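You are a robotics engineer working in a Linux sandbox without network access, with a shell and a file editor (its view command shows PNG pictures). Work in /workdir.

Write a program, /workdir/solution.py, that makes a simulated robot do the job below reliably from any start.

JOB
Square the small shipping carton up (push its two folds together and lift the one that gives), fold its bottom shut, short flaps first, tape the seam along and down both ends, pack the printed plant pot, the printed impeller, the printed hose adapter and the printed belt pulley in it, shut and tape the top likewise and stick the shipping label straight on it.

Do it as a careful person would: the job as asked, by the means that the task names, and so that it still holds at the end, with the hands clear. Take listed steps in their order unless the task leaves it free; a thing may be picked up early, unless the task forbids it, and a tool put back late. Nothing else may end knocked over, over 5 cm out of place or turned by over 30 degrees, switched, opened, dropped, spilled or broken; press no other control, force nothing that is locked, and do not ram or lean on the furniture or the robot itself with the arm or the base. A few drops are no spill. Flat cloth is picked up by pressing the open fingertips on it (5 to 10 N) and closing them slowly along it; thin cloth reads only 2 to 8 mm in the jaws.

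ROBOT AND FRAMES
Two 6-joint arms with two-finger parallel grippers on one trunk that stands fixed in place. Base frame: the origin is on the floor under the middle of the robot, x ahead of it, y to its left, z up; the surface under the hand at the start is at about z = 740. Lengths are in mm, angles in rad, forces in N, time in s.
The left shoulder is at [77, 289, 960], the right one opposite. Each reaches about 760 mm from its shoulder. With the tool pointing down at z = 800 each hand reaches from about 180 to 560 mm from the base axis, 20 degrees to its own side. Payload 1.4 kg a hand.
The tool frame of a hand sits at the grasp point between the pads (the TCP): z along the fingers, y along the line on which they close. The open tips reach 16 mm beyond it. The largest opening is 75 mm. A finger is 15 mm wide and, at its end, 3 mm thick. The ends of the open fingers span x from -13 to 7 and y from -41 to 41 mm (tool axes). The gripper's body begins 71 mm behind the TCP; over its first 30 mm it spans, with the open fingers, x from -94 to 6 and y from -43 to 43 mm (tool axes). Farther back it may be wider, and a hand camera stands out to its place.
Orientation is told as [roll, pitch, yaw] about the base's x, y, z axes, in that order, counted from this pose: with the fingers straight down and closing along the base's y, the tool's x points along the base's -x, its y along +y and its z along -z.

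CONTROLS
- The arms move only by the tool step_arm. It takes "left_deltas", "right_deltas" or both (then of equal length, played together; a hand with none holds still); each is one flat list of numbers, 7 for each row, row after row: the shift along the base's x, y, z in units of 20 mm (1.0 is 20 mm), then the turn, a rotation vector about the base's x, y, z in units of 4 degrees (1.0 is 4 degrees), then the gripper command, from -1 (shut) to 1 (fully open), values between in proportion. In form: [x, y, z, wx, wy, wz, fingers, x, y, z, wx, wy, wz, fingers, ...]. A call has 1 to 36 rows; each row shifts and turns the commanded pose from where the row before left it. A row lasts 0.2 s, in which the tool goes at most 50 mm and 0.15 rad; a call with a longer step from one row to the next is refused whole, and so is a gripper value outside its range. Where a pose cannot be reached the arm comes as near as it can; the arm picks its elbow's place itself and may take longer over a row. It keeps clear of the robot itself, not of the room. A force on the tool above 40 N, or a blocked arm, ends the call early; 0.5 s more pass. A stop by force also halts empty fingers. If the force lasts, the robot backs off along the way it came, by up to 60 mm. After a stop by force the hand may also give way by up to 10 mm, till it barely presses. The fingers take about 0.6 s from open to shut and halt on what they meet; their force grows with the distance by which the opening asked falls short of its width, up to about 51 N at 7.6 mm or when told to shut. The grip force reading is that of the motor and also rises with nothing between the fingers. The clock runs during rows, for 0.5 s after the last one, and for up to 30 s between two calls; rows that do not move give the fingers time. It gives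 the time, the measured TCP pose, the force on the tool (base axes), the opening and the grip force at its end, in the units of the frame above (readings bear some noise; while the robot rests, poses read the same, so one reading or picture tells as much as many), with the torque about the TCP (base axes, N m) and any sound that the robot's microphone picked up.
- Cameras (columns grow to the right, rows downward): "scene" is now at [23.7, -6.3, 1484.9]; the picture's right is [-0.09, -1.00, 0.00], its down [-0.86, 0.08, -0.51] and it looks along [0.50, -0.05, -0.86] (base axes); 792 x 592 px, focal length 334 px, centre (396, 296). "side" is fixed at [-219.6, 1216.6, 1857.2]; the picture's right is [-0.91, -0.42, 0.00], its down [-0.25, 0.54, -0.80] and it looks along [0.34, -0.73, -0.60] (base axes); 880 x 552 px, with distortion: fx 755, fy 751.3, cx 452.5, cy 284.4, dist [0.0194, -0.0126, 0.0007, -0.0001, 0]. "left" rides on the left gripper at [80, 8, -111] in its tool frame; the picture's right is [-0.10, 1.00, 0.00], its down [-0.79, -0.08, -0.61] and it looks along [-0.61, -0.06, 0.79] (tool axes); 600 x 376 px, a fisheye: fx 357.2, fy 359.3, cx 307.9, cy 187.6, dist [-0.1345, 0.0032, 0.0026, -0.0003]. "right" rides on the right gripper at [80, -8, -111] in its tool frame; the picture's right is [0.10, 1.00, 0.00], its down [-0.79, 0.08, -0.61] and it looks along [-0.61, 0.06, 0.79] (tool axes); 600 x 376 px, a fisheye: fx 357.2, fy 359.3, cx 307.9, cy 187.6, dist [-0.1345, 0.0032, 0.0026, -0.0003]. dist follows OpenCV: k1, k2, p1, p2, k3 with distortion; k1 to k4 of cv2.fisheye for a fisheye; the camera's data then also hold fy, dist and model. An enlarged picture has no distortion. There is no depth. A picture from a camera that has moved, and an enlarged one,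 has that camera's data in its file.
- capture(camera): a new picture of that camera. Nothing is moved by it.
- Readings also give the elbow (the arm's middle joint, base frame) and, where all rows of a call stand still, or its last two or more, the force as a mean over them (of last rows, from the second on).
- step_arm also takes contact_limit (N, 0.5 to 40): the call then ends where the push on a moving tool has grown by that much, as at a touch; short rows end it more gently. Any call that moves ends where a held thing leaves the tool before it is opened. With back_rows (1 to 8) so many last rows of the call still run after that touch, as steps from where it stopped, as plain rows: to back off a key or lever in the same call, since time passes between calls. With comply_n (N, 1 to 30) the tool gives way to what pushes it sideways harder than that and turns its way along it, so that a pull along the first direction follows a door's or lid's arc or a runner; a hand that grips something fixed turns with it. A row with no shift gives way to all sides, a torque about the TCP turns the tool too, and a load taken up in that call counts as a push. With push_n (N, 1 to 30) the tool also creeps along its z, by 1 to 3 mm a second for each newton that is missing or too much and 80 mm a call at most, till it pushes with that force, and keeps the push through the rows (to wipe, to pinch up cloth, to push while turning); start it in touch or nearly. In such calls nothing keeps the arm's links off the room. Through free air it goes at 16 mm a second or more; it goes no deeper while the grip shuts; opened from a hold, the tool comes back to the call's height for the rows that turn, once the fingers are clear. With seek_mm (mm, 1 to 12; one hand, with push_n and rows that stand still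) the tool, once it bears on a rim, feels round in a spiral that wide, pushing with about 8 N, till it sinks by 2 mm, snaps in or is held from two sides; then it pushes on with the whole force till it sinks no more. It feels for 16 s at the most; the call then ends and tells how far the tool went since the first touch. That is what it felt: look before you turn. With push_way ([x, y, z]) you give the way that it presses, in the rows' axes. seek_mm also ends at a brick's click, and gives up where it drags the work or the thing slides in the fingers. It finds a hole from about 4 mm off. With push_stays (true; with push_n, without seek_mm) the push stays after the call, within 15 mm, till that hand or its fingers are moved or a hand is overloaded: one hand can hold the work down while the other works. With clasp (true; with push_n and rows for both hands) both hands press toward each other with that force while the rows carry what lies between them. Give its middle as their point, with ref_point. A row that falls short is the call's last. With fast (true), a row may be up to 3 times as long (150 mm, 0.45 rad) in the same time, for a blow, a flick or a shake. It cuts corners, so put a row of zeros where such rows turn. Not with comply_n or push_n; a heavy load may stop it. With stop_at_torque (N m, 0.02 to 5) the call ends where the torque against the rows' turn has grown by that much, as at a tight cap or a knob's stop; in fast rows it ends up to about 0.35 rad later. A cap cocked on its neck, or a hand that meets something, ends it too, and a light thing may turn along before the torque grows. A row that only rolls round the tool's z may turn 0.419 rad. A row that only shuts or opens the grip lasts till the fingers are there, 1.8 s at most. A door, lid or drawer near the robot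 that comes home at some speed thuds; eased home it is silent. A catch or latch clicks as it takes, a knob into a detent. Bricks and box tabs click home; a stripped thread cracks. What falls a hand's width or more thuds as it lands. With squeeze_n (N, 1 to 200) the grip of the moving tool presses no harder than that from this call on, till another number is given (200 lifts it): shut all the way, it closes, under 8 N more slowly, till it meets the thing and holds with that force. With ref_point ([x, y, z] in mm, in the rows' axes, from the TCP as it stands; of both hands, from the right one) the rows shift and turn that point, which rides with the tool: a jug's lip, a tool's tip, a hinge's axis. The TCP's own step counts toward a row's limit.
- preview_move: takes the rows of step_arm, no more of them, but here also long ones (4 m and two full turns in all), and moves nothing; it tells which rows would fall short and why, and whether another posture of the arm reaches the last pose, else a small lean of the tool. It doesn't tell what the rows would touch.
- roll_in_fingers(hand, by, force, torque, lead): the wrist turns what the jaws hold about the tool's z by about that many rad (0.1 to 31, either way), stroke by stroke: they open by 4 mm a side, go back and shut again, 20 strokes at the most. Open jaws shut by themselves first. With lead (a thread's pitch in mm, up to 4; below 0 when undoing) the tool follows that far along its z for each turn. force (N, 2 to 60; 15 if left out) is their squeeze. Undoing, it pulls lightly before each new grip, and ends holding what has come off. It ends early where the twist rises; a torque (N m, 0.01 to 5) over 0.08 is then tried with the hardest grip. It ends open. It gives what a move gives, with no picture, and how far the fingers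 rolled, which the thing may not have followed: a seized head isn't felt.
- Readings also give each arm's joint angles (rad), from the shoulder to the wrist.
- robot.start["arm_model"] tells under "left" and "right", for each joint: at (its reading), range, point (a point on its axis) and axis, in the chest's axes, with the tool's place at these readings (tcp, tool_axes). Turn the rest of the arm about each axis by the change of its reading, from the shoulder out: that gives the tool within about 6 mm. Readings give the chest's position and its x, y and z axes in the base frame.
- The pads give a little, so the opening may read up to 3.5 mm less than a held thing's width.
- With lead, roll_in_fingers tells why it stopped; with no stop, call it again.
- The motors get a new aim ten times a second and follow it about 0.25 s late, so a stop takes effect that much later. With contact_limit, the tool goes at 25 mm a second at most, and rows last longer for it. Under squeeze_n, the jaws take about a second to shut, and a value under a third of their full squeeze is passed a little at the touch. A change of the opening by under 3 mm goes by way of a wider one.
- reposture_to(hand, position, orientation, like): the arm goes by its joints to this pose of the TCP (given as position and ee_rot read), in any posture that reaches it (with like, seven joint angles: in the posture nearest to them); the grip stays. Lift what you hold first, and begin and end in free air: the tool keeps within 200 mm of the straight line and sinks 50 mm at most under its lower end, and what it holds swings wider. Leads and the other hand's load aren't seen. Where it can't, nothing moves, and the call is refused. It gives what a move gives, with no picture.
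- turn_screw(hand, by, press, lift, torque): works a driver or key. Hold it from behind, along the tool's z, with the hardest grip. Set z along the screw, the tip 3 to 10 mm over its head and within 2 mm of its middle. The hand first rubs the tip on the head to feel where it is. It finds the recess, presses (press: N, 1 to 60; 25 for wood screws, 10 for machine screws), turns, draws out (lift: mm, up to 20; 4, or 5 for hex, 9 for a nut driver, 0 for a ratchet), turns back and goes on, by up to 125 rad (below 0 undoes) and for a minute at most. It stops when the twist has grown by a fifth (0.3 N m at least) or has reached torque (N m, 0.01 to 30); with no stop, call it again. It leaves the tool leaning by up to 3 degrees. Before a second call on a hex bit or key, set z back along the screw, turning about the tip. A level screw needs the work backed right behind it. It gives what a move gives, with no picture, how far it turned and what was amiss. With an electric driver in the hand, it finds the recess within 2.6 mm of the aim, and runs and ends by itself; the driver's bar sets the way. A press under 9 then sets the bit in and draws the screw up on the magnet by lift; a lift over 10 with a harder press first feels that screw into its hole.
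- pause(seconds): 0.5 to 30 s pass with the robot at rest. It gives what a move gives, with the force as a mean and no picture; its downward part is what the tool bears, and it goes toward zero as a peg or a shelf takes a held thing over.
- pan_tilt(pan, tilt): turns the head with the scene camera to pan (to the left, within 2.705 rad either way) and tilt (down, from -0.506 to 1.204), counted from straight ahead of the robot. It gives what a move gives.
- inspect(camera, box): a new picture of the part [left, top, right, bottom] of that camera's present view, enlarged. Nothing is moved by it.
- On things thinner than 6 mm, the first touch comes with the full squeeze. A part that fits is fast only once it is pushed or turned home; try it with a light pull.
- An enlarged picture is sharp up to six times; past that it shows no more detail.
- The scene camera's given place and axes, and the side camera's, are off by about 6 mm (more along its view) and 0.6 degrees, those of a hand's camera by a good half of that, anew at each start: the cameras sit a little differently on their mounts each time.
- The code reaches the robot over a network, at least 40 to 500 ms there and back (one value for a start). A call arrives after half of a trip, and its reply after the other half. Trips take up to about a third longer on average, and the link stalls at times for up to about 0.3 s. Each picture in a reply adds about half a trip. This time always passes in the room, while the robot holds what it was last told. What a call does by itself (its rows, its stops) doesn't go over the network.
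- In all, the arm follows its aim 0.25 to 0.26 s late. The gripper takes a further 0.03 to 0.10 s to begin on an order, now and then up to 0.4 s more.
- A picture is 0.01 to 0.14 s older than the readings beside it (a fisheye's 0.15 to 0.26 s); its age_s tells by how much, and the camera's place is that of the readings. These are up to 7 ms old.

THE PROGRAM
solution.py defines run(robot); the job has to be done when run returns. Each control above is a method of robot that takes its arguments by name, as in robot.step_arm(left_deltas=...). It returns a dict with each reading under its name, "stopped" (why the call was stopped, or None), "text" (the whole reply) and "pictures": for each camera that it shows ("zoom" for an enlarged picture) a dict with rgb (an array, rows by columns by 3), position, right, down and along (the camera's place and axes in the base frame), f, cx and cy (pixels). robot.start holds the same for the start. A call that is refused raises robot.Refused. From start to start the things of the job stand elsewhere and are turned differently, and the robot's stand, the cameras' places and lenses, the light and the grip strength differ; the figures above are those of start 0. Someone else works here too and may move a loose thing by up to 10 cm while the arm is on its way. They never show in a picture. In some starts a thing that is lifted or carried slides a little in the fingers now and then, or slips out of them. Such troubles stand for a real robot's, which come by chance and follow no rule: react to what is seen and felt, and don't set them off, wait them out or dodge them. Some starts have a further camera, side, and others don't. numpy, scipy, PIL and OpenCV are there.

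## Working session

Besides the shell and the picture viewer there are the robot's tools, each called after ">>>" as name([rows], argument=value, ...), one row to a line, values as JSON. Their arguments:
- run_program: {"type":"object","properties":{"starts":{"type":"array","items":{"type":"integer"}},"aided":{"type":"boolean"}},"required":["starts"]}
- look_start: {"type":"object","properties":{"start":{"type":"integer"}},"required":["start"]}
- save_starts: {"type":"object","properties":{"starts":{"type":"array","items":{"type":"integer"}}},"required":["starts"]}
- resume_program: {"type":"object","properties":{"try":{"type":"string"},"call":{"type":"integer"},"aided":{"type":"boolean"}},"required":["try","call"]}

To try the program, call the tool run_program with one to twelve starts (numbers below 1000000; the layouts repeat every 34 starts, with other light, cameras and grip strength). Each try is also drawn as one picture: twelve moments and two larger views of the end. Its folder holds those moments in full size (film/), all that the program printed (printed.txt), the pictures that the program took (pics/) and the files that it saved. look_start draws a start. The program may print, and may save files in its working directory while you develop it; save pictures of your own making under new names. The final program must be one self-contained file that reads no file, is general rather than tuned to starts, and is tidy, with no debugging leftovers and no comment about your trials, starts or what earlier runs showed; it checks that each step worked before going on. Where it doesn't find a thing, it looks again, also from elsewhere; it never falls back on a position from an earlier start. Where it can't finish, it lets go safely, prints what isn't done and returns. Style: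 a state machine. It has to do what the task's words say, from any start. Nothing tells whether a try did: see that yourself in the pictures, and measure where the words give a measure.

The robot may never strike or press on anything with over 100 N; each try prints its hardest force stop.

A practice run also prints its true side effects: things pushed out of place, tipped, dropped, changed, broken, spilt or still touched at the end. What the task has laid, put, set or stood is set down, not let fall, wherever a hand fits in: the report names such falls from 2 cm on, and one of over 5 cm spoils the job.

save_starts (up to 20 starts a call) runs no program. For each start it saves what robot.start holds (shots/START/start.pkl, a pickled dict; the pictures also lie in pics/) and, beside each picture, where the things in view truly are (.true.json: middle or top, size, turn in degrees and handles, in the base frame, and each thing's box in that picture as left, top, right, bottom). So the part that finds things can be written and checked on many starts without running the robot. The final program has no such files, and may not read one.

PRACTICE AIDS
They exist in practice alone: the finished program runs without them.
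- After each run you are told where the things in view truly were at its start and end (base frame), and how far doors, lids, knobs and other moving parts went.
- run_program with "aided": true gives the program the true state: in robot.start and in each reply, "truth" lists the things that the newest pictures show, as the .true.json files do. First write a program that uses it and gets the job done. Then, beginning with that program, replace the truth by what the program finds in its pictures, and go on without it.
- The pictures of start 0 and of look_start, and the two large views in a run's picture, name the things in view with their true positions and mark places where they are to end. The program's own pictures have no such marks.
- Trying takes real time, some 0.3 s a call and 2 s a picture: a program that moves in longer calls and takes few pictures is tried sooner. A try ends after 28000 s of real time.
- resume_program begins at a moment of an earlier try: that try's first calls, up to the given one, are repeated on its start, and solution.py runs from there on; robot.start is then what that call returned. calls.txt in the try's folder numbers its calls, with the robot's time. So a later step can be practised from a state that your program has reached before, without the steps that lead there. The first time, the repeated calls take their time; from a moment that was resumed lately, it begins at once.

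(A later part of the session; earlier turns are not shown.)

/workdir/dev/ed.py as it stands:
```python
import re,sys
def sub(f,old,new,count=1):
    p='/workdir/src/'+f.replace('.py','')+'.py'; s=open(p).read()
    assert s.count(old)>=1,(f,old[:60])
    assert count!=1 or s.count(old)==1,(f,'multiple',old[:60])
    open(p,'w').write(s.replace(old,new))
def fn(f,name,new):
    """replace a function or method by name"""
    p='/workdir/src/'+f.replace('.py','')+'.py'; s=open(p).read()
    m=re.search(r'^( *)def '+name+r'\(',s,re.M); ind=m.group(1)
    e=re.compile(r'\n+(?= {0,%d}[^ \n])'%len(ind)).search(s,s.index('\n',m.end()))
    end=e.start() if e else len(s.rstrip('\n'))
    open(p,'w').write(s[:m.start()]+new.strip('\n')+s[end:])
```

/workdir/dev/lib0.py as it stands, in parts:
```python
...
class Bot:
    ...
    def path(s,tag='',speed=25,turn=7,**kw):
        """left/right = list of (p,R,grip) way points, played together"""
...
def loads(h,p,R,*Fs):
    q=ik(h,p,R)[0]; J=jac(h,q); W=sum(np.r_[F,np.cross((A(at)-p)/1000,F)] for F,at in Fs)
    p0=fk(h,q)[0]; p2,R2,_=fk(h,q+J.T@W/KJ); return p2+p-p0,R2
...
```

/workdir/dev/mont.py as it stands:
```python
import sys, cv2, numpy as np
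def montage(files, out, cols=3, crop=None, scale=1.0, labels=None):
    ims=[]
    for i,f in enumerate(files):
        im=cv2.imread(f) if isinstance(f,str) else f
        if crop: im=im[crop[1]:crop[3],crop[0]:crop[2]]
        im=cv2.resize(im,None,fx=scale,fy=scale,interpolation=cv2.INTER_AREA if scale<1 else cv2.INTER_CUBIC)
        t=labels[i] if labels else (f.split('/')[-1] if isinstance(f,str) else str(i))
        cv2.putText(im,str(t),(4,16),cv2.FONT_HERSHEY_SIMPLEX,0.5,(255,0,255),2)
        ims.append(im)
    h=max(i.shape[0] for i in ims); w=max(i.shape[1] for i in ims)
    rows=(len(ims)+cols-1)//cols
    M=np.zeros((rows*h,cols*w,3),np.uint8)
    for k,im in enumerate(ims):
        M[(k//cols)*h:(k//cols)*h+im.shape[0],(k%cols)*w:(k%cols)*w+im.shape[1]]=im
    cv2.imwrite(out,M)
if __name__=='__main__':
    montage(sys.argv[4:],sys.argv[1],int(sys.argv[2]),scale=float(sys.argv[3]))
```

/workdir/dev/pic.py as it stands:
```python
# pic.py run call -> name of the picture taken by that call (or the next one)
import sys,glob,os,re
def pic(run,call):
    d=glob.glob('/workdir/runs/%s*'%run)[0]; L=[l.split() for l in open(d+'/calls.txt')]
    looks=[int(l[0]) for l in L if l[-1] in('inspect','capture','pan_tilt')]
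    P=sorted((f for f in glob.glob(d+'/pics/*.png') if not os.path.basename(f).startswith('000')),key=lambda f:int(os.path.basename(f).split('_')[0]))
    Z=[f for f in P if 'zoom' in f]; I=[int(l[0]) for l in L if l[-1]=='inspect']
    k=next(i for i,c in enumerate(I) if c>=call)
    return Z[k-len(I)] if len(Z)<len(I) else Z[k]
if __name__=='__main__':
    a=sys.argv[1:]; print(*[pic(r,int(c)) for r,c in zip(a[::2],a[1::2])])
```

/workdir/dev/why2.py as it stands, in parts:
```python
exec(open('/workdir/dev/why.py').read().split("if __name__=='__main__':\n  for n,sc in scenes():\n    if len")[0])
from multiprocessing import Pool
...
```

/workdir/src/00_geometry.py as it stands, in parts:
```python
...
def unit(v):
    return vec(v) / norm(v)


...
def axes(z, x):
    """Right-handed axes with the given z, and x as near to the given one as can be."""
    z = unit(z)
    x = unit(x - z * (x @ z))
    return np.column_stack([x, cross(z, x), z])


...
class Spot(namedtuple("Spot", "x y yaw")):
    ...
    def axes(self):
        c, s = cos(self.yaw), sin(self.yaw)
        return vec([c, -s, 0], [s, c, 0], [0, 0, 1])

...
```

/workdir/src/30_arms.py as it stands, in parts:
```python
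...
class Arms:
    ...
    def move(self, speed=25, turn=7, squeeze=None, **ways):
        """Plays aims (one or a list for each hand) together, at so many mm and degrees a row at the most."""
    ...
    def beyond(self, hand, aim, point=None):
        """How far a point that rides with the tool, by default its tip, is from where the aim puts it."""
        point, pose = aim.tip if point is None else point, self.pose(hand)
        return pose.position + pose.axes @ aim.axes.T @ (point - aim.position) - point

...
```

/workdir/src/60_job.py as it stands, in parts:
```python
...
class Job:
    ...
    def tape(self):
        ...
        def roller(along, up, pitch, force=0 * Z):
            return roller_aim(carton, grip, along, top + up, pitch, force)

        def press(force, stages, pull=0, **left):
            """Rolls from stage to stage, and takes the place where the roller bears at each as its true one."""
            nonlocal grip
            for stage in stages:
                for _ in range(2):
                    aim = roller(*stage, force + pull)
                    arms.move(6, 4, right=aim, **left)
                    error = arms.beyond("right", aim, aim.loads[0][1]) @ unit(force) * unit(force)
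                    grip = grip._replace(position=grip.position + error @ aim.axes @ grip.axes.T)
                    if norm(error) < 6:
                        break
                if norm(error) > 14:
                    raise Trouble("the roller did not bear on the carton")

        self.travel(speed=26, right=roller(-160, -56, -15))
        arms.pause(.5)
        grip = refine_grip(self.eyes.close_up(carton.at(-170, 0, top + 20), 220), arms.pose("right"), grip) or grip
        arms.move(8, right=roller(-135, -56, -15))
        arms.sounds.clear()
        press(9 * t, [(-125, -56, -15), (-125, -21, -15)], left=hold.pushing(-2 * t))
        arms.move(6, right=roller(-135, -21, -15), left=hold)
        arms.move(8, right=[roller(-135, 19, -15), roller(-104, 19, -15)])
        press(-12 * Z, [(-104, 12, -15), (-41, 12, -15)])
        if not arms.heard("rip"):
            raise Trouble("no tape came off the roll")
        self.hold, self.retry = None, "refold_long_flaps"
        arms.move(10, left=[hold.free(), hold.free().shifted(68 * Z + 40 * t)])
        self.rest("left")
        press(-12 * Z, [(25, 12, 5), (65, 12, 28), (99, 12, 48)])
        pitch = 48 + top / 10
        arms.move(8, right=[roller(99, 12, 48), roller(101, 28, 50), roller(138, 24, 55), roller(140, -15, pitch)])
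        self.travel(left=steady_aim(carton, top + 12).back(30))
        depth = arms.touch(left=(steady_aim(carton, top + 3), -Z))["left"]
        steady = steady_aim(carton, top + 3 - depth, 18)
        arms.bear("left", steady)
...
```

```bash
cd /workdir && ./lg 098 | grep -v "tou |\|reach_rou\|resync" | sed 's/ w0.0//g' | cut -c1-170
```

```text
=== /workdir/runs/098_start14
resumed /workdir/runs/097_start14/snap_088_square.pkl 0.0 square
== square call 88
#89 137s square:404 tra |l 366,-36,789 e2,-1,4 F-1,1,2
#90 141s square:404 tra |r 560,-32,786 e0,-1,1 F-1,0,1
   > fit_carton #91 470,-15,90 [] q0.94 | C 476,-15,742 y-91.0 t0 in 432,-14,818 bb=0 bt=0 bw=178 fb=0 ft=0 lb=0 lt=0 lw=2
#95 147s pin:386 pin |r 561,-29,768 e1,1,-3 F5,3,3
#96 150s pin:388 pin |l 324,-37,746 e0,-2,3 F0,1,2
#97 152s pin:391 pin |l 352,-34,741 e-3,2,1 F-2,2,1
#98 153s pin:391 pin |l 353,-34,740 e-10,1,0 F-6,2,3
#99 156s pin:395 pin |l 352,-34,738 e-1,1,-2 F-2,3,10
#100 160s square:407 squ |l 352,-34,737 e-2,2,-3 F-2,1,14 |r 442,-297,780 e0,1,0 F-5,2,1
#103 164s square:409 squ |r 443,-295,741 e1,-3,-1 F2,0,0
#107 181s raise_fold:425 rai |l 353,-34,737 e-1,2,-3 F-4,1,14 |r 434,-19,848 e-8,0,7 F-3,-6,6
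#109 195s raise_fold:427 rai |l 353,-33,737 e-1,2,-3 F-2,1,14 |r 442,-205,894 e0,2,-5 F-1,0,-1
#110 197s raise_fold:428 rai |l 339,-32,786 e1,0,-2 F3,-3,-2 |r 442,-232,895 e0,1,-4 F0,0,0
#111 204s raise_fold:429 tra |l 395,301,1219 e2,1,-1 F2,-2,4 |r 395,-300,1218 e1,0,-2 F1,-1,1
== stand_up call 111
   > fit_carton #112 455,-14,89 [] q0.89 | C 480,-15,742 y-91.0 t0 in 435,-15,819 bb=0 bw=88 rb=0 rw=91
   > find_posture #112 lying
   > fit_carton #113 480,-16,89 [91.3] q0.96 | C 480,-15,742 y-91.0 t0 in 435,-15,819 bb=0 bw=88 rb=0 rw=91
   > fit_carton #113 471,-16,90 [91.4] q0.95 | C 480,-15,742 y-91.0 t0 in 435,-15,819 bb=0 bw=88 rb=0 rw=91
   > fit_carton #113 480,-15,90 [91.1] q0.96 | C 480,-15,742 y-91.0 t0 in 435,-15,819 bb=0 bw=88 rb=0 rw=91
#114 209s clasp:459 tra |l 485,123,858 e4,1,2 F1,2,1 w62.2 |r 482,-152,857 e2,0,1 F-2,0,3 w62.2
   > fit_carton #115 480,-15,90 [] q0.96 | C 480,-15,742 y-91.0 t0 in 435,-15,819 bb=0 bt=0 bw=88 lb=0 lt=0 lw=91 rb=0 rt=0 rw=91
#116 210s clasp:461 cla |l 482,122,832 e1,3,1 F2,0,-4 w62.2 |r 479,-149,831 e-1,1,0 F-2,-1,3 w62.2
#117 212s clasp:463 cla |l 477,99,834 e-4,1,3 F-1,8,5 w62.2 |r 482,-132,831 e2,-4,0 F2,-7,0 w62.2
#118 219s carry_cart:481 car |l 442,114,897 e-4,-2,-2 F-6,5,1 w62.1 |r 448,-118,896 e2,-2,-3 F-4,-4,-1 w62.2
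#119 221s carry_cart:482 car |l 445,113,874 e-1,-3,12 F-1,4,4 w62.1 |r 451,-118,863 e5,-3,1 F6,-6,-1 w62.2
   > fit_carton #120 441,-1,102 [79.4] q0.95 | C 365,-2,871 y-79.0 t90 in 441,15,915 bt=0 bw=102 fb=0 lb=0 lt=0 lw=77 rb=0 rt=0 rw=77
#121 223s true_up:500 tru |l 469,113,873 e0,-3,11 F-4,4,3 w62.1 |r 424,-120,855 e1,-4,-7 F4,-6,-2 w62.2
   > fit_carton #122 439,-4,88 [91.] q0.95 | C 363,-1,867 y-92.0 t90 in 440,-3,912 bb=0 bt=1 bw=90 lb=0 lt=0 lw=89 rb=0 rt=0 rw=89
#123 226s unclasp:487 unc |l 470,142,877 e1,-2,1 F-5,-2,1 w62.2 |r 422,-144,873 e-1,-1,-3 F-3,1,0 w62.2
#124 232s unclasp:488 tra |l 394,299,1220 e0,-1,0 F0,1,3 w62.2 |r 393,-301,1218 e-1,-1,-2 F0,-1,2 w62.2
== stand_up call 124
   > fit_carton #125 463,-5,87 [] q0.92 | C 363,1,866 y-93.0 t90 in 440,-3,911 bb=0 fb=0 lb=0 lw=89 rb=0 rw=89
   > find_posture #125 open
   > fit_carton #126 438,-4,87 [90.3] q0.95 | C 363,1,866 y-93.0 t90 in 440,-3,911 bb=0 fb=0 lb=0 lw=89 rb=0 rw=89
   > fit_carton #126 438,-4,87 [90.3] q0.95 | C 363,1,866 y-93.0 t90 in 440,-3,911 bb=0 fb=0 lb=0 lw=89 rb=0 rw=89
== crease_short_flaps call 126
   > fit_carton #127 438,-5,87 [-1.1 -2. ] q0.95 | C 363,1,866 y-93.0 t90 in 440,-3,911 bb=0 fb=0 lb=0 lw=89 rb=0 rw=89
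#128 237s crease_sho:545 tra |l 445,146,964 e0,2,1 F6,1,2 |r 431,-156,962 e0,-2,-1 F-1,-1,0
   > fit_carton #129 438,-5,87 [] q0.95 | C 363,1,866 y-93.0 t90 in 440,-3,911 bb=0 bw=90 fb=0 lb=0 lt=0 lw=89 rb=0 rt=0 rw=89
#130 239s crease_sho:548 cre |l 445,126,962 e1,1,-1 F7,1,2 |r 433,-120,911 e1,-2,2 F-4,-1,0
#131 242s crease_sho:551 cre |l 445,83,955 e3,10,3 F-8,7,-2
#132 244s crease_sho:551 cre |l 444,59,911 e3,5,5 F-9,6,1
#133 247s crease_sho:555 cre |l 446,145,963 e1,0,0 F0,-1,0 |r 432,-142,908 e1,-1,-1 F-1,1,0
#134 249s crease_sho:548 cre |l 444,110,912 e0,1,3 F3,1,2 |r 430,-136,957 e-1,-2,-6 F0,0,-3
#135 251s crease_sho:551 cre |r 436,-93,959 e1,-12,6 F-5,-6,4
#136 253s crease_sho:551 cre |r 438,-67,915 e3,-4,9 F-1,0,6
#137 256s crease_sho:555 cre |l 444,132,909 e0,0,0 F-1,0,0 |r 432,-154,959 e1,0,-4 F4,0,1
== fold_short_flaps call 137
#138 258s fold_short:562 fol |l 443,107,971 e0,1,1 F6,0,2 |r 432,-116,969 e0,-1,0 F-4,0,-2
#139 263s fold_short:563 fol |l 441,91,867 e-1,6,0 F-10,3,0 |r 432,-94,868 e-2,0,2 F2,5,4
#141 275s fold_short:567 fol |l 441,65,941 e0,1,-2 F-4,1,-3 |r 434,-73,940 e-1,-1,-3 F8,2,2
#142 276s fold_short:568 fol |l 442,108,983 e-1,0,-5 F-3,0,-2 |r 431,-118,981 e-1,-1,-7 F-1,1,-3
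#143 280s fold_short:569 tra |l 393,298,1220 e-1,-2,0 F-1,1,-4 |r 394,-299,1218 e0,1,-2 F1,1,2
== fold_long_flaps call 143
   > fit_carton #144 443,-8,86 [ 2.7 -1.6] q0.95 | C 368,0,866 y-93.0 t90 in 444,-4,911 bb=0 fb=0 lb=97 lw=87 rb=104 rw=87
#145 284s fold_long_:584 tra |l 521,118,993 e-1,2,1 F2,0,2 w50.0
   > fit_carton #146 442,-8,86 [] q0.95 | C 368,0,866 y-93.0 t90 in 444,-4,911 bb=0 bt=1 bw=92 fb=0 lb=97 lt=0 lw=87 rb=104 rw=87
#147 286s fold_long_:586 fol |l 523,54,960 e0,0,0 F10,0,1 w50.0
#148 287s fold_long_:587 fin |l 523,53,959 e-1,0,0 F0,0,0 w2.6
#149 292s draw_carto:574 dra |l 483,42,961 e0,2,2 F2,-1,2 w2.6
   > fit_carton #150 479,-55,133 [-4.2  3.8] q0.93 | C 416,-104,868 y-47.0 t88 in 470,-52,915 bb=2 bt=1 bw=92 fb=0 lb=97 lt=0 lw=87 rb=104 rw=87
#151 295s fold_long_:601 tra |r 416,-163,974 e0,-2,1 F3,-1,3
#152 299s fold_near_:617 fol |l 484,48,953 e1,8,-7 F3,3,3 w2.7 |r 476,-108,959 e-5,-7,-2 F-8,-5,3
#153 302s fold_near_:617 fol |l 486,50,953 e3,10,-6 F-1,0,4 w2.6 |r 487,-97,924 e-4,-5,3 F-5,-3,10
#154 307s fold_long_:605 fol |l 459,25,915 e0,10,-12 F0,0,5 w2.7
#156 315s fold_long_:608 fol |l 466,32,938 e-1,9,-9 F1,1,-5 w2.7
#157 316s fold_long_:609 fin |l 467,27,941 e0,4,-6 F0,1,-3 w21.8
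#158 318s fold_long_:610 fol |l 405,55,974 e2,0,2 F4,-5,-1 w21.8
#159 325s hold_long_:630 tra |l 450,15,1009 e-1,2,2 F-9,6,-6 w59.7
#160 326s hold_long_:631 hol |l 450,15,961 e0,1,-1 F2,0,1 w59.7
#161 331s hold_long_:632 hol |l 429,-3,919 e-1,3,-3 F-7,6,4 w59.8
#162 333s hold_long_:634 hol |l 427,0,917 e-2,5,-5 F3,-1,19 w59.8 |r 490,-95,928 e0,-3,3 F1,0,1
#163 334s hold_long_:637 hol |r 482,-120,984 e0,0,-2 F-13,-2,-7
#164 337s hold_long_:639 tra |r 394,-297,1217 e0,3,-3 F3,-2,2
== tape call 164
   > fit_carton #165 477,-44,134 [] q0.96 | C 423,-98,866 y-46.0 t90 in 478,-44,911 bb=87 bt=0 bw=90 fb=91 ft=2 lb=102 lt=0 lw=89 rb=104
   > find_gun #166 532,-453,-99 | None
   > find_gun #167 534,-454,-99 | None
   > refine_gun #170 532,-461,-102 from 534,-454,-99 | 536,-454,769 y-98.0 t0
   > refine_gun #177 527,-462,-102 from 532,-461,-102 | 536,-454,769 y-98.0 t0
#179 353s take_gun:320 fin |r 523,-419,762 e4,1,2 F3,0,1 w21.8
#180 356s take_gun:325 tak |r 520,-419,832 e1,1,-3 F-14,0,-5 w21.8
#181 362s tape:683 tra |r 661,-200,1031 e4,1,-1 F5,1,-3 w21.8
   > refine_grip #183 [0.  5.1 0. ]
#184 365s tape:686 tap |r 644,-184,1034 e4,0,1 F6,1,-5 w21.8
#185 368s tape:688 pre |l 427,-1,917 e-2,4,-5 F-2,3,17 w59.7 |r 629,-168,1032 e-15,12,4 F11,-6,-4 w21.8
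#186 370s tape:688 pre |l 427,-1,917 e-2,4,-5 F-2,2,18 w59.7 |r 621,-163,1037 e-1,3,6 F12,-7,-4 w21.8
#187 372s tape:688 pre |l 427,-1,917 e-3,5,-5 F-2,4,19 w59.7 |r 620,-162,1065 e-1,1,-1 F12,-8,-7 w21.8
   ! heard: rip
#188 376s tape:689 tap |l 426,0,916 e-3,6,-6 F0,-1,18 w59.7 |r 625,-168,1074 e3,-1,5 F0,-2,-4 w21.8
#189 378s tape:690 tap |r 612,-153,1122 e20,-8,11 F13,-3,0 w21.8
#190 382s tape:691 pre |r 614,-170,1034 e-1,-42,-64 F5,-2,-3 w21.8
#191 385s tape:691 pre |r 608,-171,970 e-2,-35,-64 F3,-2,-2 w21.8
##  tape: the roller did not bear on the carton
== recover call 191
#193 388s let_go:95 let |l 426,0,916 e-3,6,-6 F0,1,18 w59.7
   ! heard: snap
#194 391s draw_back:122 dra |r 605,-178,1020 e4,-1,3 F0,1,-6 w21.8
#195 397s lay_gun:329 tra |r 536,-409,825 e4,-1,6 F4,0,-3 w21.8
#196 398s lay_gun:330 lay |r 535,-409,770 e3,-1,6 F-4,0,-2 w21.8
#197 400s lay_gun:331 lay |r 538,-410,764 e6,-1,15 F0,0,0 w21.8
#198 402s lay_gun:333 lay |r 538,-409,762 e6,-1,14 F1,0,4 w21.8
#199 403s lay_gun:334 fin |r 536,-409,758 e4,-1,10 F-1,0,2 w55.8
#200 405s lay_gun:335 lay |r 530,-408,823 e-2,1,-6 F-4,0,-3 w55.8
#201 409s let_go:108 tra |r 394,-302,1218 e1,-2,-2 F1,0,4 w55.8
== tape call 202
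   > fit_carton #203 477,-44,134 [] q0.95 | C 422,-98,866 y-45.0 t90 in 477,-44,911 bb=88 bt=0 bw=90 fb=91 ft=2 lb=102 lt=0 lw=89 rb=104
   > find_gun #204 544,-444,-98 | None
   > find_gun #205 545,-444,-98 | None
   > refine_gun #208 545,-450,-101 from 545,-444,-98 | 548,-444,769 y-97.0 t0
   > refine_gun #216 539,-451,-101 from 545,-450,-101 | 548,-444,769 y-97.0 t0
#219 428s take_gun:320 fin |r 533,-409,763 e2,1,1 F-4,1,0 w21.9
#220 430s take_gun:325 tak |r 531,-412,833 e2,-2,-2 F0,0,-5 w21.8
#222 440s tape:683 tra |r 660,-203,1042 e3,-1,10 F4,-2,-2 w21.8
   > refine_grip #224 [0.  0.3 0. ]
#225 443s tape:686 tap |r 646,-186,1034 e6,-2,2 F6,-1,-2 w21.8
#226 446s tape:688 pre |l 427,-1,916 e-3,4,-6 F0,1,19 w59.7 |r 628,-170,1030 e-15,11,4 F-4,-4,-4 w21.8
#227 448s tape:688 pre |l 427,-1,916 e-3,4,-6 F0,2,18 w59.7 |r 623,-164,1035 e-1,3,5 F4,-8,-6 w21.8
#228 450s tape:688 pre |l 427,-1,916 e-3,4,-6 F0,2,18 w59.7 |r 622,-161,1064 e1,2,-2 F4,-6,-9 w21.8
#229 454s tape:689 tap |l 425,0,916 e-4,5,-6 F2,0,19 w59.7 |r 627,-169,1075 e3,-1,8 F6,0,-2 w21.8
#230 456s tape:690 tap |r 613,-154,1122 e19,-8,13 F6,-1,-1 w21.8
#231 460s tape:691 pre |r 615,-172,1032 e-3,-43,-65 F2,-1,-2 w21.8
#232 463s tape:691 pre |r 610,-174,971 e-1,-37,-63 F10,-2,-2 w21.8
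##  tape: the roller did not bear on the carton
== recover call 232
#234 466s let_go:95 let |l 425,0,916 e-4,5,-6 F0,1,19 w59.7
#235 468s draw_back:122 dra |r 607,-181,1020 e4,-1,1 F0,0,-6 w21.8
#236 474s lay_gun:329 tra |r 534,-412,824 e2,-3,5 F10,-1,-4 w21.8
#237 476s lay_gun:330 lay |r 536,-413,774 e4,-4,10 F-2,0,-2 w21.8
#238 478s lay_gun:331 lay |r 539,-417,769 e7,-9,20 F-3,0,0 w21.8
#239 479s lay_gun:333 lay |r 538,-418,765 e6,-10,16 F-14,2,4 w21.8
#240 480s lay_gun:334 fin |r 537,-412,759 e5,-3,11 F-2,1,2 w55.8
#241 482s lay_gun:335 lay |r 532,-410,824 e0,-1,-5 F11,0,-2 w55.8
#242 486s let_go:108 tra |r 395,-302,1218 e1,-2,-2 F1,0,2 w55.8
== tape call 243
   > fit_carton #244 477,-44,134 [] q0.95 | C 422,-98,866 y-45.0 t90 in 476,-44,911 bb=88 bt=0 bw=90 fb=91 ft=2 lb=102 lt=0 lw=89 rb=104
   > find_gun #245 544,-454,-98 | None
   > find_gun #246 546,-456,-98 | None
   > refine_gun #249 546,-463,-101 from 546,-456,-98 | 549,-456,769 y-97.0 t0
   > refine_gun #257 540,-464,-101 from 546,-463,-101 | 549,-456,769 y-97.0 t0
#259 504s take_gun:320 fin |r 535,-422,763 e4,1,3 F0,0,0 w21.9
#260 507s take_gun:325 tak |r 531,-422,834 e0,0,-1 F0,0,-6 w21.8
#261 513s tape:683 tra |r 659,-200,1040 e3,1,7 F-1,1,0 w21.8
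   > refine_grip #263 [0.  5.4 0. ]
#264 516s tape:686 tap |r 644,-185,1037 e5,-2,3 F7,0,-4 w21.8
#265 520s tape:688 pre |l 426,-1,916 e-3,4,-6 F-1,3,18 w59.7 |r 628,-167,1033 e-16,13,5 F2,-5,-6 w21.8
#266 521s tape:688 pre |l 426,-1,916 e-4,4,-6 F-1,3,18 w59.7 |r 621,-163,1038 e-2,3,7 F7,-8,-5 w21.8
#267 523s tape:688 pre |l 426,-1,916 e-4,5,-6 F-2,2,18 w59.7 |r 619,-160,1067 e0,2,0 F8,-6,-5 w21.8
#268 527s tape:689 tap |l 425,0,916 e-5,6,-6 F0,2,18 w59.7 |r 625,-167,1076 e4,-1,7 F-12,0,-7 w21.8
#269 530s tape:690 tap |r 610,-153,1121 e17,-10,11 F12,-1,-1 w21.8
#270 534s tape:691 pre |r 612,-168,1035 e-1,-42,-63 F-5,-2,-6 w21.8
#271 537s tape:691 pre |r 608,-170,978 e0,-35,-59 F3,-1,-3 w21.8
##  tape: the roller did not bear on the carton
== recover call 271
#273 540s let_go:95 let |l 425,0,916 e-5,6,-6 F-1,2,17 w59.7
#274 542s draw_back:122 dra |r 603,-178,1029 e2,-2,4 F-1,0,-7 w21.8
#275 549s lay_gun:329 tra |r 535,-407,827 e3,1,8 F4,0,-2 w21.8
#276 551s lay_gun:330 lay |r 535,-410,772 e3,-1,8 F-5,0,-3 w21.8
#277 552s lay_gun:331 lay |r 535,-410,765 e3,-2,16 F-2,0,0 w21.8
#278 554s lay_gun:333 lay |r 535,-409,763 e3,-1,14 F-4,0,4 w21.8
#279 555s lay_gun:334 fin |r 531,-408,754 e-1,0,6 F-2,1,1 w55.8
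#280 557s lay_gun:335 lay |r 530,-409,825 e-2,0,-4 F15,0,-1 w55.8
#281 561s let_go:108 tra |r 393,-301,1219 e-1,-1,-1 F1,-1,0 w55.8
== tape call 282
   > fit_carton #283 476,-42,135 [] q0.95 | C 422,-97,866 y-45.0 t90 in 476,-43,911 bb=88 bt=0 bw=90 fb=91 ft=2 lb=102 lt=0 lw=90 rb=104
   > find_gun #284 541,-443,-98 | None
   > find_gun #285 543,-444,-98 | None
   > refine_gun #288 542,-450,-102 from 543,-444,-98 | 545,-444,769 y-97.0 t0
   > refine_gun #296 536,-451,-101 from 542,-450,-102 | 545,-444,769 y-97.0 t0
#299 581s take_gun:320 fin |r 530,-410,761 e3,1,3 F-4,1,0 w21.8
#300 583s take_gun:325 tak |r 528,-410,833 e0,-1,-1 F-4,0,-6 w21.8
#301 589s tape:683 tra |r 661,-196,1035 e4,1,3 F5,1,-3 w21.8
   > refine_grip #303 [0.  5.7 0. ]
#304 592s tape:686 tap |r 643,-180,1036 e3,-1,2 F8,1,-5 w21.8
#305 596s tape:688 pre |l 425,-1,916 e-4,4,-6 F-2,2,18 w59.7 |r 628,-163,1031 e-16,13,4 F11,-6,-5 w21.8
#306 598s tape:688 pre |l 425,-1,916 e-5,4,-6 F-2,3,19 w59.7 |r 622,-160,1036 e-1,3,5 F7,-7,-4 w21.8
#307 600s tape:688 pre |l 425,-1,916 e-5,5,-6 F-3,4,18 w59.7 |r 620,-156,1066 e1,2,-1 F7,-5,-11 w21.8
#308 603s tape:689 tap |l 424,0,916 e-6,6,-6 F-4,2,17 w59.7 |r 624,-161,1075 e3,1,6 F-5,0,-8 w21.8
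#309 606s tape:690 tap |r 610,-149,1121 e18,-9,10 F7,-1,-1 w21.8
#310 610s tape:691 pre |r 614,-165,1035 e0,-41,-64 F1,-2,-4 w21.8
#311 613s tape:691 pre |r 610,-167,976 e2,-35,-59 F9,-2,-3 w21.8
##  tape: the roller did not bear on the carton
== recover call 311
#313 616s let_go:95 let |l 424,0,916 e-6,6,-6 F0,2,18 w59.7
#314 618s draw_back:122 dra |r 605,-174,1026 e3,0,3 F8,0,-6 w21.8
#315 626s lay_gun:329 tra |r 532,-409,825 e0,-1,5 F-3,0,-3 w21.8
#316 628s lay_gun:330 lay |r 535,-410,771 e3,-1,7 F-2,0,-3 w21.8
#317 629s lay_gun:331 lay |r 537,-410,763 e5,-2,14 F10,0,-1 w21.8
#318 631s lay_gun:333 lay |r 537,-409,760 e5,-1,12 F3,1,4 w21.8
#319 632s lay_gun:334 fin |r 532,-409,751 e0,0,3 F-2,0,1 w55.8
#320 634s lay_gun:335 lay |r 530,-408,824 e-2,0,-5 F-1,0,-1 w55.8
#321 638s let_go:108 tra |r 393,-300,1217 e-1,0,-3 F2,-3,7 w55.8
== tape call 322
== stopped
```

View /workdir/runs/098_start14/film.png

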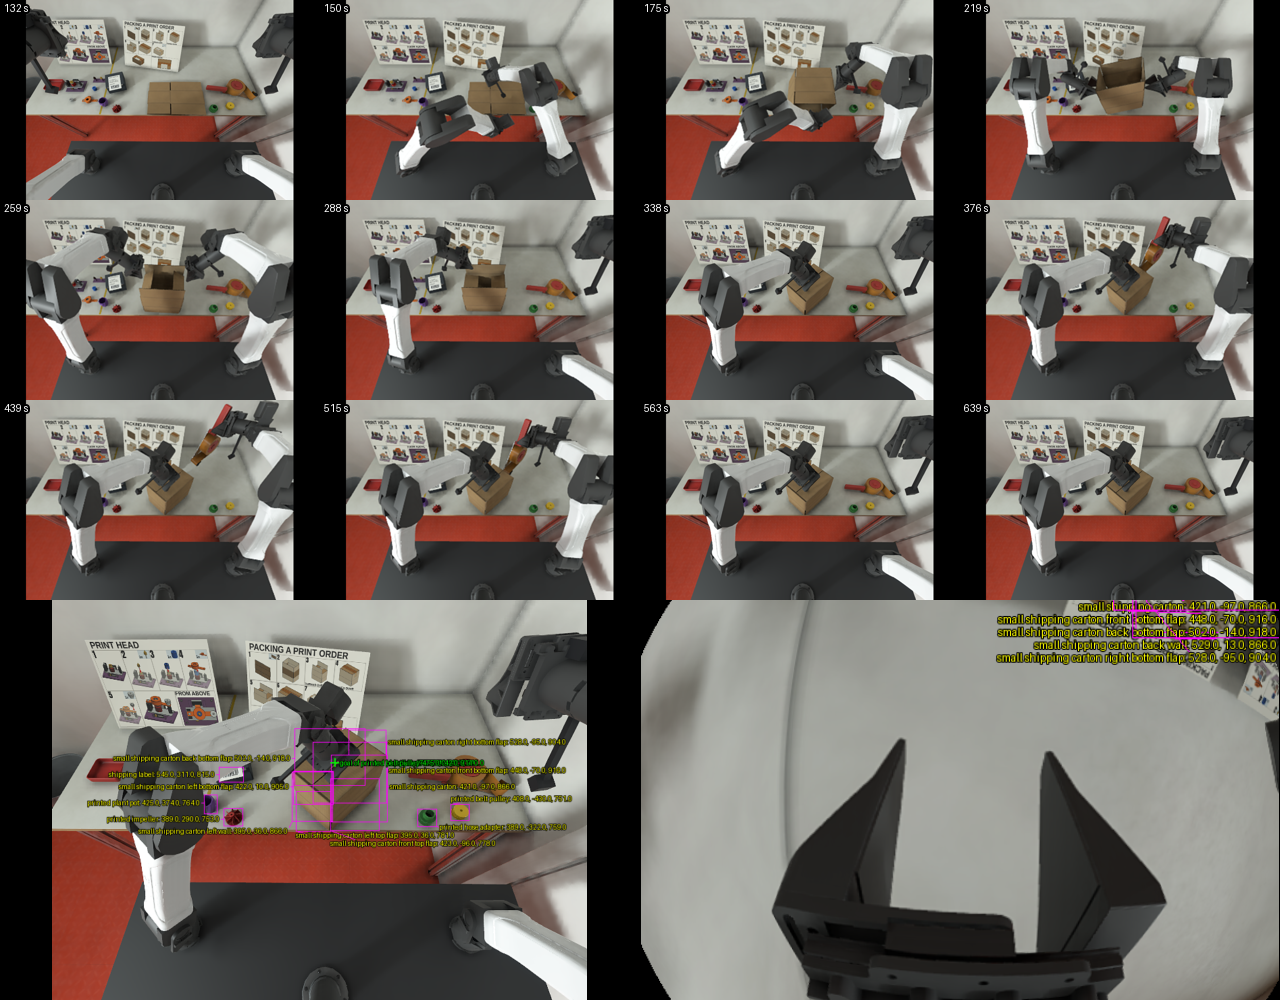

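```bash
cd /workdir && for d in runs/09[0-6]_* runs/087_*; do awk -v n=$(basename $d) '/refine_grip/{c=9; printf "%s %s\n", n, $0; next} c>0 && /^#/{c--; sub(/\|l [^|]*/,""); sub(/ w21.*/,""); sub(/^#[0-9]* [0-9]*s tape:[0-9]* /,""); printf "   %s", $0; if(c==0) printf "\n"}' $d/log.txt | sed 's/|r //g' | cut -c1-330; done | head -50
```

```text
091_start0    > refine_grip #223 [0.  1.6 0. ]
   tap 623,-217,1038 e-1,0,3 F4,-1,-3 w22.0   pre 608,-207,1035 e-15,7,3 F16,-6,-4 w22.0   pre 604,-203,1036 e-4,-2,1 F9,-8,-4 w22.0   pre 603,-202,1064 e-5,-2,-6 F5,-6,-7 w22.0   tap 608,-205,1076 e0,-1,5 F-3,0,-5 w22.0   tap 588,-184,1111 e1,-1,3 F4,-1,-2 w22.0   pre 585,-187,1085 e-10,-6,-12 F-1,-1,6 w22.0   pre 586,-186,1085
091_start10    > refine_grip #224 [ 0.  -7.3  0. ]
   tap 608,-241,1034 e-3,1,1 F-10,3,-7   pre 597,-231,1034 e-12,6,4 F5,-8,-3   pre 593,-227,1035 e-3,-1,2 F11,-9,-3   pre 591,-223,1060 e-8,2,-6 F4,-5,-6   pre 585,-219,1067 e-7,1,0 F10,-8,-2   tap 593,-224,1076 e6,-4,6 F-4,0,-5   tap 570,-199,1109 e-1,0,4 F7,-1,-1   pre 568,-204,1079 e-12,-8,-16 F-1,0,4   pre 569,-204,1079 e-6,
091_start11    > refine_grip #207 [ 0. -6.  0.]
   tap 607,-230,1034 e2,1,1 F-8,1,-8   pre 596,-221,1037 e-6,4,6 F14,-8,-2   pre 594,-219,1037 e-1,0,4 F9,-8,-3   pre 594,-218,1063 e-2,-1,-4 F15,-9,-4   tap 599,-223,1076 e1,0,6 F-12,2,-8   tap 580,-200,1110 e2,0,4 F8,-1,-1   pre 580,-204,1095 e0,-7,-3 F5,-1,9   pre 549,-162,1099 e20,-15,0 F2,-2,8   tap 
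091_start2    > refine_grip #158 [ 0.  -7.3  0. ]
   tap 594,-221,1034 e-3,2,1 F-5,-1,-6   pre 588,-215,1037 e-3,2,5 F10,-9,-2   pre 588,-214,1064 e0,0,-3 F10,-9,-5   tap 592,-219,1075 e-1,2,6 F-6,2,-6   tap 572,-197,1110 e1,2,5 F11,-1,1   pre 572,-201,1087 e-3,-6,-10 F4,-2,8   pre 572,-200,1086 e-1,-3,-1 F-3,0,6   pre 540,-163,1092 e25,-14,0 F4,-2,8   tap 
091_start2    > refine_grip #222 [ 0. -1.  0.]
   tap 604,-221,1039 e3,1,3 F7,-1,-3   pre 595,-215,1039 e0,1,5 F9,-7,0   pre 596,-216,1065 e-1,0,-3 F5,-6,-7   tap 601,-221,1075 e1,0,4 F-2,0,-5   tap 581,-199,1110 e3,-1,2 F7,-3,-2   pre 580,-201,1088 e-1,-5,-11 F0,-1,5   pre 581,-200,1088 e2,-3,-1 F3,-1,9   pre 546,-165,1094 e26,-14,0 F4,-1,7   tap 
091_start2    > refine_grip #288 [ 0.  -1.2  0. ]
   tap 611,-224,1039 e1,1,4 F11,-3,-3   pre 603,-218,1039 e-2,0,4 F7,-6,-4   pre 603,-218,1065 e-1,-1,-4 F6,-6,-7   tap 610,-224,1077 e2,0,6 F4,0,-2   tap 588,-201,1111 e0,0,3 F4,-2,-2   pre 589,-203,1089 e-1,-5,-9 F-2,0,4   pre 589,-203,1089 e2,-3,-1 F3,-2,8   pre 552,-168,1095 e24,-12,0 F4,-1,8   tap 
091_start4    > refine_grip #206 [0.  0.5 0. ]
   tap 597,-220,1039 e3,-1,3 F8,-3,-3   pre 586,-213,1038 e-5,2,5 F9,-8,-4   pre 587,-212,1065 e-2,-1,-3 F6,-7,-6   tap 591,-216,1076 e1,-1,5 F-5,0,-10   tap 571,-195,1111 e2,-2,3 F4,-1,-3   pre 569,-198,1083 e-6,-8,-15 F-1,-1,4   pre 569,-196,1083 e-1,-4,-2 F1,-2,9   pre 535,-158,1088 e19,-14,1 F5,-2,8   tap 
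091_start4    > refine_grip #271 [0.  1.1 0. ]
   tap 608,-222,1040 e3,0,4 F12,-2,-3   pre 597,-214,1038 e-5,3,5 F1,-5,-6 w22.0   pre 597,-213,1065 e-2,0,-4 F6,-7,-5 w22.0   tap 602,-218,1078 e2,0,7 F3,0,-2 w22.0   tap 581,-194,1110 e3,2,2 F4,-1,-2 w22.0   pre 580,-198,1084 e-4,-5,-15 F-1,-1,4   pre 580,-196,1084 e0,-1,-1 F6,-2,10   pre 544,-160,1089 e19,-11,1 F6,-2,8   tap 
091_start4    > refine_grip #334 [0.  0.3 0. ]
   tap 619,-222,1039 e2,-1,3 F5,-1,-4   pre 608,-216,1038 e-6,2,4 F9,-7,-4   pre 607,-215,1065 e-3,-1,-3 F6,-7,-6   tap 614,-218,1075 e2,1,5 F-12,1,-8   tap 591,-196,1111 e1,1,4 F12,-3,0   pre 591,-199,1084 e-3,-5,-15 F2,0,6   pre 592,-198,1083 e1,-1,-1 F1,-1,8   pre 554,-162,1090 e22,-10,1 F4,-2,8   tap 
091_start8    > refine_grip #177 [ 0.  -0.7  0. ]
   tap 611,-220,1042 e6,-3,6 F4,-1,-4   pre 599,-210,1041 e-3,2,8 F-4,-6,-6   pre 598,-210,1068 e-2,-1,0 F6,-6,-7   tap 604,-216,1078 e3,-2,7 F-3,2,-5   tap 585,-194,1113 e5,-3,5 F10,-2,-1   pre 584,-198,1091 e0,-9,-8 F0,-2,6   pre 584,-197,1091 e1,-8,0 F2,-1,8   pre 547,-156,1096 e19,-13,1 F2,-2,7   tap 
087_start13    > refine_grip #217 [0.  0.9 0. ]
   tap 636,-225,1039 e6,-1,3 F6,-1,-4 w22.0   pre 630,-220,1043 e8,-3,6 F14,-9,-3 w22.0   pre 631,-221,1042 e1,2,6 F-3,-3,-5 w22.0   pre 630,-219,1066 e-7,4,-1 F2,-5,-6 w22.0   pre 625,-215,1074 e-4,3,5 F13,-6,-2 w22.0   tap 628,-221,1078 e3,0,7 F-7,1,-7 w22.0   tap 611,-199,1111 e6,-1,3 F7,-1,-2 w22.0   pre 609,-202,1089 e-1,-6
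087_start13    > refine_grip #493 [0.  1.7 0. ]
   tap 628,-240,968 e7,-4,4 F6,-1,-4 w22.0   pre 622,-235,971 e8,-6,5 F0,-5,-3 w22.0   pre 625,-235,969 e3,1,5 F-5,-4,-3 w22.0   pre 623,-234,995 e-4,3,-3 F-1,-3,-7 w22.0   tap 628,-238,1006 e1,4,7 F8,-1,-4 w22.0   tap 610,-215,1037 e2,3,1 F4,-1,-3 w22.0   pre 606,-218,1015 e-6,-4,-12 F-2,1,2 w22.0   pre 607,-218,1014 e-3,-1,-1 
087_start2    > refine_grip #156 [ 0.  -3.9  0. ]
   tap 605,-206,1041 e2,0,6 F5,-1,-4   pre 595,-199,1041 e-2,1,6 F-2,-3,-5   pre 596,-198,1070 e-1,-1,1 F2,-4,-10   tap 601,-203,1079 e0,1,9 F-7,2,-8   tap 580,-184,1112 e1,-1,6 F9,-2,-1   pre 580,-187,1089 e-3,-7,-9 F0,0,2   pre 581,-185,1089 e0,-4,-1 F2,0,6   pre 542,-148,1092 e16,-11,0 F8,-1,6   tap 
087_start2    > refine_grip #222 [ 0.  -6.4  0. ]
   tap 606,-205,1035 e-1,3,1 F5,-2,-3   pre 599,-199,1038 e-1,1,5 F9,-6,-4   pre 599,-199,1067 e0,0,-2 F3,-5,-8   tap 604,-204,1077 e0,2,7 F10,-2,0   tap 583,-183,1111 e1,1,5 F4,-1,-2   pre 583,-186,1094 e-1,-4,-4 F-10,0,-1   pre 546,-148,1097 e17,-9,0 F-1,-1,3   tap    tra 
087_start2    > refine_grip #289 [ 0.  -1.2  0. ]
   tap 613,-207,1037 e2,1,1 F-7,1,-7   pre 604,-201,1039 e-1,1,4 F-1,-4,-6   pre 604,-200,1066 e0,0,-3 F4,-4,-7   tap 611,-204,1078 e2,2,7 F9,-2,-2   tap 588,-186,1110 e0,-2,2 F5,-2,-2   pre 588,-189,1089 e-2,-6,-9 F3,-2,4   pre 589,-188,1089 e1,-2,-1 F10,-1,6   pre 549,-151,1093 e17,-9,0 F4,-2,4   tap 
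087_start2    > refine_grip #356 [ 0.  -5.7  0. ]
   tap 615,-211,1035 e-1,1,2 F-8,2,-8   pre 606,-205,1039 e-2,0,5 F9,-7,-4   pre 607,-205,1065 e-1,-1,-3 F6,-5,-7   tap 614,-211,1076 e2,0,6 F-14,2,-9   tap 592,-190,1110 e1,-1,4 F4,-1,-2   pre 593,-195,1088 e0,-8,-10 F0,1,3   pre 594,-193,1088 e3,-4,-1 F8,-2,8   pre 553,-156,1091 e18,-11,0 F4,-1,5   tap 
087_start2    > refine_grip #421 [ 0.  -1.4  0. ]
   tap 623,-214,1038 e3,0,3 F4,-1,-5   pre 614,-208,1037 e-1,0,3 F4,-5,-5   pre 614,-208,1067 e-1,-1,-2 F4,-6,-7   tap 620,-212,1077 e1,1,6 F-2,0,-7   tap 598,-192,1109 e0,0,2 F6,-1,-2   pre 598,-195,1089 e-2,-5,-9 F0,-2,3   pre 598,-194,1090 e1,-3,-1 F3,0,6   pre 560,-157,1094 e18,-9,0 F4,-1,5   tap 
087_start22    > refine_grip #225 [ 0.  -0.4  0. ]
   tap 647,-176,1037 e3,0,1 F8,0,-4   pre 639,-168,1036 e-3,3,2 F-4,-4,-8   pre 637,-167,1065 e0,2,-4 F9,-6,-6 w22.0   tap 644,-172,1079 e5,1,7 F-8,1,-7   tap 619,-153,1111 e2,-1,3 F11,-1,-1   pre 620,-153,1101 e3,-1,1 F-1,0,4   pre 579,-117,1105 e16,-7,2 F4,-1,5   tap    tra 
087_start22    > refine_grip #289 [0.  1.6 0. ]
   tap 656,-176,1039 e6,0,2 F6,0,-3   pre 644,-169,1039 e-3,3,4 F10,-6,-3   pre 642,-169,1067 e-1,1,-3 F6,-6,-7 w22.0   tap 649,-173,1078 e3,1,6 F-5,0,-5   tap 625,-154,1110 e2,-1,1 F15,-1,0   pre 625,-154,1102 e3,-1,1 F1,0,6   pre 581,-119,1106 e14,-6,2 F4,-1,6   tap    tra 
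087_start22    > refine_grip #353 [0.  1.9 0. ]
   tap 662,-176,1040 e5,2,3 F13,-1,-2 w22.0   pre 652,-170,1039 e-2,4,5 F7,-5,-4 w22.0   pre 651,-170,1067 e0,2,-3 F4,-4,-6 w22.0   tap 656,-174,1080 e6,1,8 F-1,0,-3 w22.0   tap 634,-156,1111 e5,0,3 F14,-1,-1 w22.0   pre 635,-157,1101 e7,-1,0 F-3,0,3 w22.0   pre 589,-123,1105 e14,-6,2 F9,-2,8 w22.0   tap    tra 
087_start22    > refine_grip #417 [0.  1.2 0. ]
   tap 666,-173,1039 e3,0,2 F17,-1,-2   pre 655,-167,1038 e-3,2,3 F18,-5,-4   pre 656,-168,1065 e-1,0,-4 F3,-5,-6   tap 661,-172,1078 e3,0,6 F-10,0,-8   tap 637,-156,1112 e3,-2,3 F9,0,-1   pre 637,-156,1101 e3,-3,0 F6,-1,6   pre 591,-123,1104 e14,-8,1 F5,0,5   tap    tra 
087_start22    > refine_grip #481 [0.  0.6 0. ]
   tap 670,-174,1038 e4,-1,2 F8,0,-3   pre 659,-167,1037 e-3,3,3 F10,-4,-4   pre 659,-166,1068 e0,1,-2 F5,-4,-5 w22.0   tap 664,-172,1079 e3,-1,7 F-16,2,-9   tap 640,-155,1111 e3,-2,2 F6,0,1   pre 640,-154,1100 e3,-2,0 F0,0,3   pre 594,-122,1104 e15,-6,2 F5,0,5   tap    tra 
087_start5    > refine_grip #209 [ 0.  -1.7  0. ]
   tap 652,-175,1040 e3,1,5 F7,0,-3   pre 643,-168,1039 e-1,2,5 F10,-6,-4   pre 643,-168,1069 e0,1,0 F6,-5,-7   tap 649,-174,1082 e4,0,11 F-2,0,-4   tap 627,-153,1112 e2,-1,5 F4,-1,-6   pre 627,-156,1094 e0,-4,-5 F1,0,4   pre 589,-120,1098 e17,-11,0 F3,0,3   tap    tra 
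087_start5    > refine_grip #277 [0.  0.7 0. ]
   tap 654,-178,1040 e2,0,4 F6,0,-4   pre 646,-171,1039 e-1,1,4 F8,-6,-4   pre 647,-170,1067 e0,0,-2 F-2,-5,-8   tap 652,-175,1080 e3,1,8 F1,0,-2   tap 631,-154,1110 e4,2,2 F9,-1,0   pre 630,-156,1094 e1,-2,-5 F-2,0,2   pre 589,-119,1097 e16,-6,-1 F3,-1,4   tap    tra 
087_start5    > refine_grip #528 [ 0.  -0.8  0. ]
   tap 663,-181,965 e2,1,3 F1,0,-6   pre 654,-176,966 e0,-1,4 F10,-6,-4   pre 653,-176,996 e-2,-1,-1 F5,-5,-7 w22.0   tap 661,-181,1006 e2,0,8 F-10,1,-6   tap 638,-161,1038 e0,0,3 F9,1,-2   pre 637,-163,1022 e-2,-4,-4 F2,-2,6   pre 595,-124,1026 e12,-6,0 F11,0,3   tap    tra 
```

```bash
cd /workdir && ls runs/098_start14/pics | tr '\n' ' '; grep -n "def refine_grip" -A22 src/20_vision.py
```

```text
111_scene.json 111_scene.png 115_zoom.json 115_zoom.png 141_zoom.json 141_zoom.png 142_zoom.json 142_zoom.png 144_zoom.json 144_zoom.png 150_zoom.json 150_zoom.png 152_zoom.json 152_zoom.png 156_zoom.json 156_zoom.png 157_zoom.json 157_zoom.png 158_zoom.json 158_zoom.png 160_zoom.json 160_zoom.png 178_zoom.json 178_zoom.png 180_zoom.json 180_zoom.png 185_zoom.json 185_zoom.png 202_zoom.json 202_zoom.png 203_scene.json 203_scene.png 204_zoom.json 204_zoom.png 207_zoom.json 207_zoom.png 214_zoom.json 214_zoom.png 221_zoom.json 221_zoom.png 243_zoom.json 243_zoom.png 244_scene.json 244_scene.png 245_zoom.json 245_zoom.png 248_zoom.json 248_zoom.png 256_zoom.json 256_zoom.png 265_zoom.json 265_zoom.png 286_zoom.json 286_zoom.png 287_scene.json 287_scene.png 288_zoom.json 288_zoom.png 291_zoom.json 291_zoom.png 299_zoom.json 299_zoom.png 306_zoom.json 306_zoom.png 327_zoom.json 327_zoom.png 328_scene.json 328_scene.png 329_zoom.json 329_zoom.png 332_zoom.json 332_zoom.png 340_zoom.json 340_zoom.png 347_zoom.json 347_zoom.png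 211:def refine_grip(view, tool, grip):
212-    """How the gun leans sideways in a hand, from where its roll and its tape show, or None where they do not."""
213-    def model(v):
214-        turn = tool.axes @ (rot(Y, v[0]) @ rot(Z, v[1]) @ grip.axes).T
215-        return [[tool.position + (body - grip.position) @ turn.T for body in (GUN_ROLL, GUN_TAPE)]]
216-
217-    view.seen[:] = 1
218-    match = Match(view, model, view.evidence(view.colour("orange", "red"), view.colour("black", "slate", "brown", "pink")))
219-    values = match.best([(lean, pitch) for lean in (-6, 0, 6) for pitch in (-6, 0, 6)], (3, 3))
220-    return grip._replace(axes=rot(Y, values[0]) @ grip.axes) if match.quality(values) > .8 else None
221-
222-
223-def part_match(view, part, mask):
224-    """A part's model: its place, and optionally how high it seems to stand."""
225-    drums = [drum(0, 0, *d) for d in part.drums]
226-    return Match(view, lambda v: [[body + (v[0], v[1], TABLE + sum(v[2:])) for body in drums]], view.evidence(mask, view.colour("black")))
227-
228-
229-def find_part(view, part, bench):
230-    mask = view.colour(part.colour) & (view.silhouette([work_top(bench)]) > 0)
231-    match = part_match(view, part, mask)
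232-    width = int(28 * view.focal[0] / (view.position[2] - TABLE)) | 1
233-    found = []
```

```bash
cd /workdir && python3 dev/mont.py view/a.png 3 0.6 runs/098_start14/pics/221_zoom.png runs/098_start14/pics/265_zoom.png runs/098_start14/pics/243_zoom.png; python3 dev/pic.py 098_start14 183 098_start14 224; ls runs/098_start14/film
```

```text
/workdir/runs/098_start14/pics/221_zoom.png /workdir/runs/098_start14/pics/265_zoom.png
00_132s.png
01_150s.png
02_175s.png
03_219s.png
04_259s.png
05_288s.png
06_338s.png
07_376s.png
08_439s.png
09_515s.png
10_563s.png
11_639s.png
```

View /workdir/view/a.png

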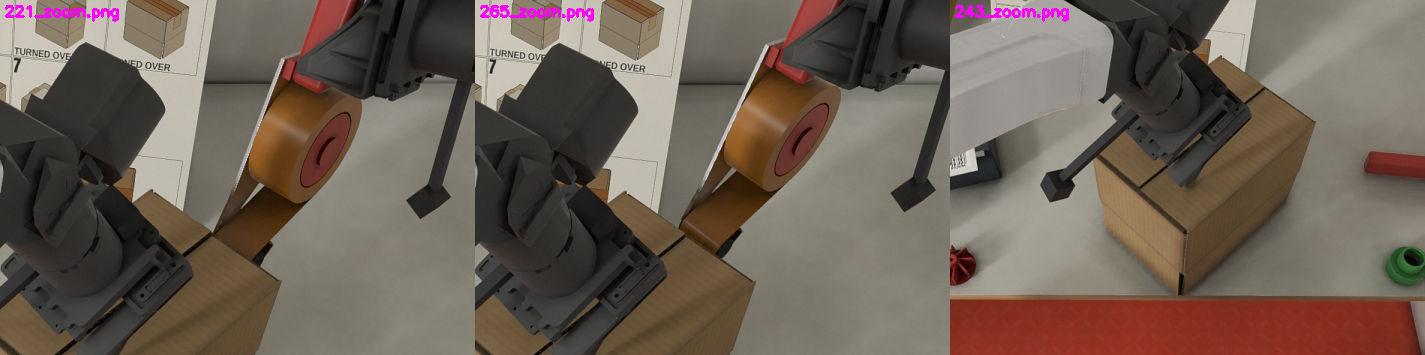

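```bash
cd /workdir && cat > /tmp/e.py <<'EOF'
import sys
sys.path.insert(0,'/workdir/dev')
from ed import *
sub('60_job','''        def press(force, stages, pull=0, **left):
            """Rolls from stage to stage, and takes the place where the roller bears at each as its true one."""
            nonlocal grip
            for stage in stages:
                for _ in range(2):
                    aim = roller(*stage, force + pull)
                    arms.move(6, 4, right=aim, **left)
                    error = arms.beyond("right", aim, aim.loads[0][1]) @ unit(force) * unit(force)
                    grip = grip._replace(position=grip.position + error @ aim.axes @ grip.axes.T)
''','''        def roller_error():
            return arms.beyond("right", arms.aim["right"], arms.aim["right"].loads[0][1])

        def correct(shift):
            nonlocal grip
            grip = grip._replace(position=grip.position + shift @ arms.aim["right"].axes @ grip.axes.T)

        def press(force, stages, pull=0, **left):
            """Rolls from stage to stage, and takes the place where the roller bears at each as its true one."""
            for stage in stages:
                for _ in range(2):
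                    arms.move(6, 4, right=roller(*stage, force + pull), **left)
                    error = roller_error() @ unit(force) * unit(force)
                    correct(error)
''')
sub('60_job','''        arms.move(8, right=[roller(-135, 19, -15), roller(-104, 19, -15)])
''','''        arms.move(8, right=[roller(-135, 19, -15), roller(-104, 19, -15)])
        for _ in range(2):
            if roller_error() @ t < -9:         # the roller hangs low and has met the corner
                correct(13 * Z)
                arms.move(6, right=roller(-104, 19, -15))
''')
EOF
python3 /tmp/e.py && ./mk spread_long_flaps
```

```text
08:44:07
```

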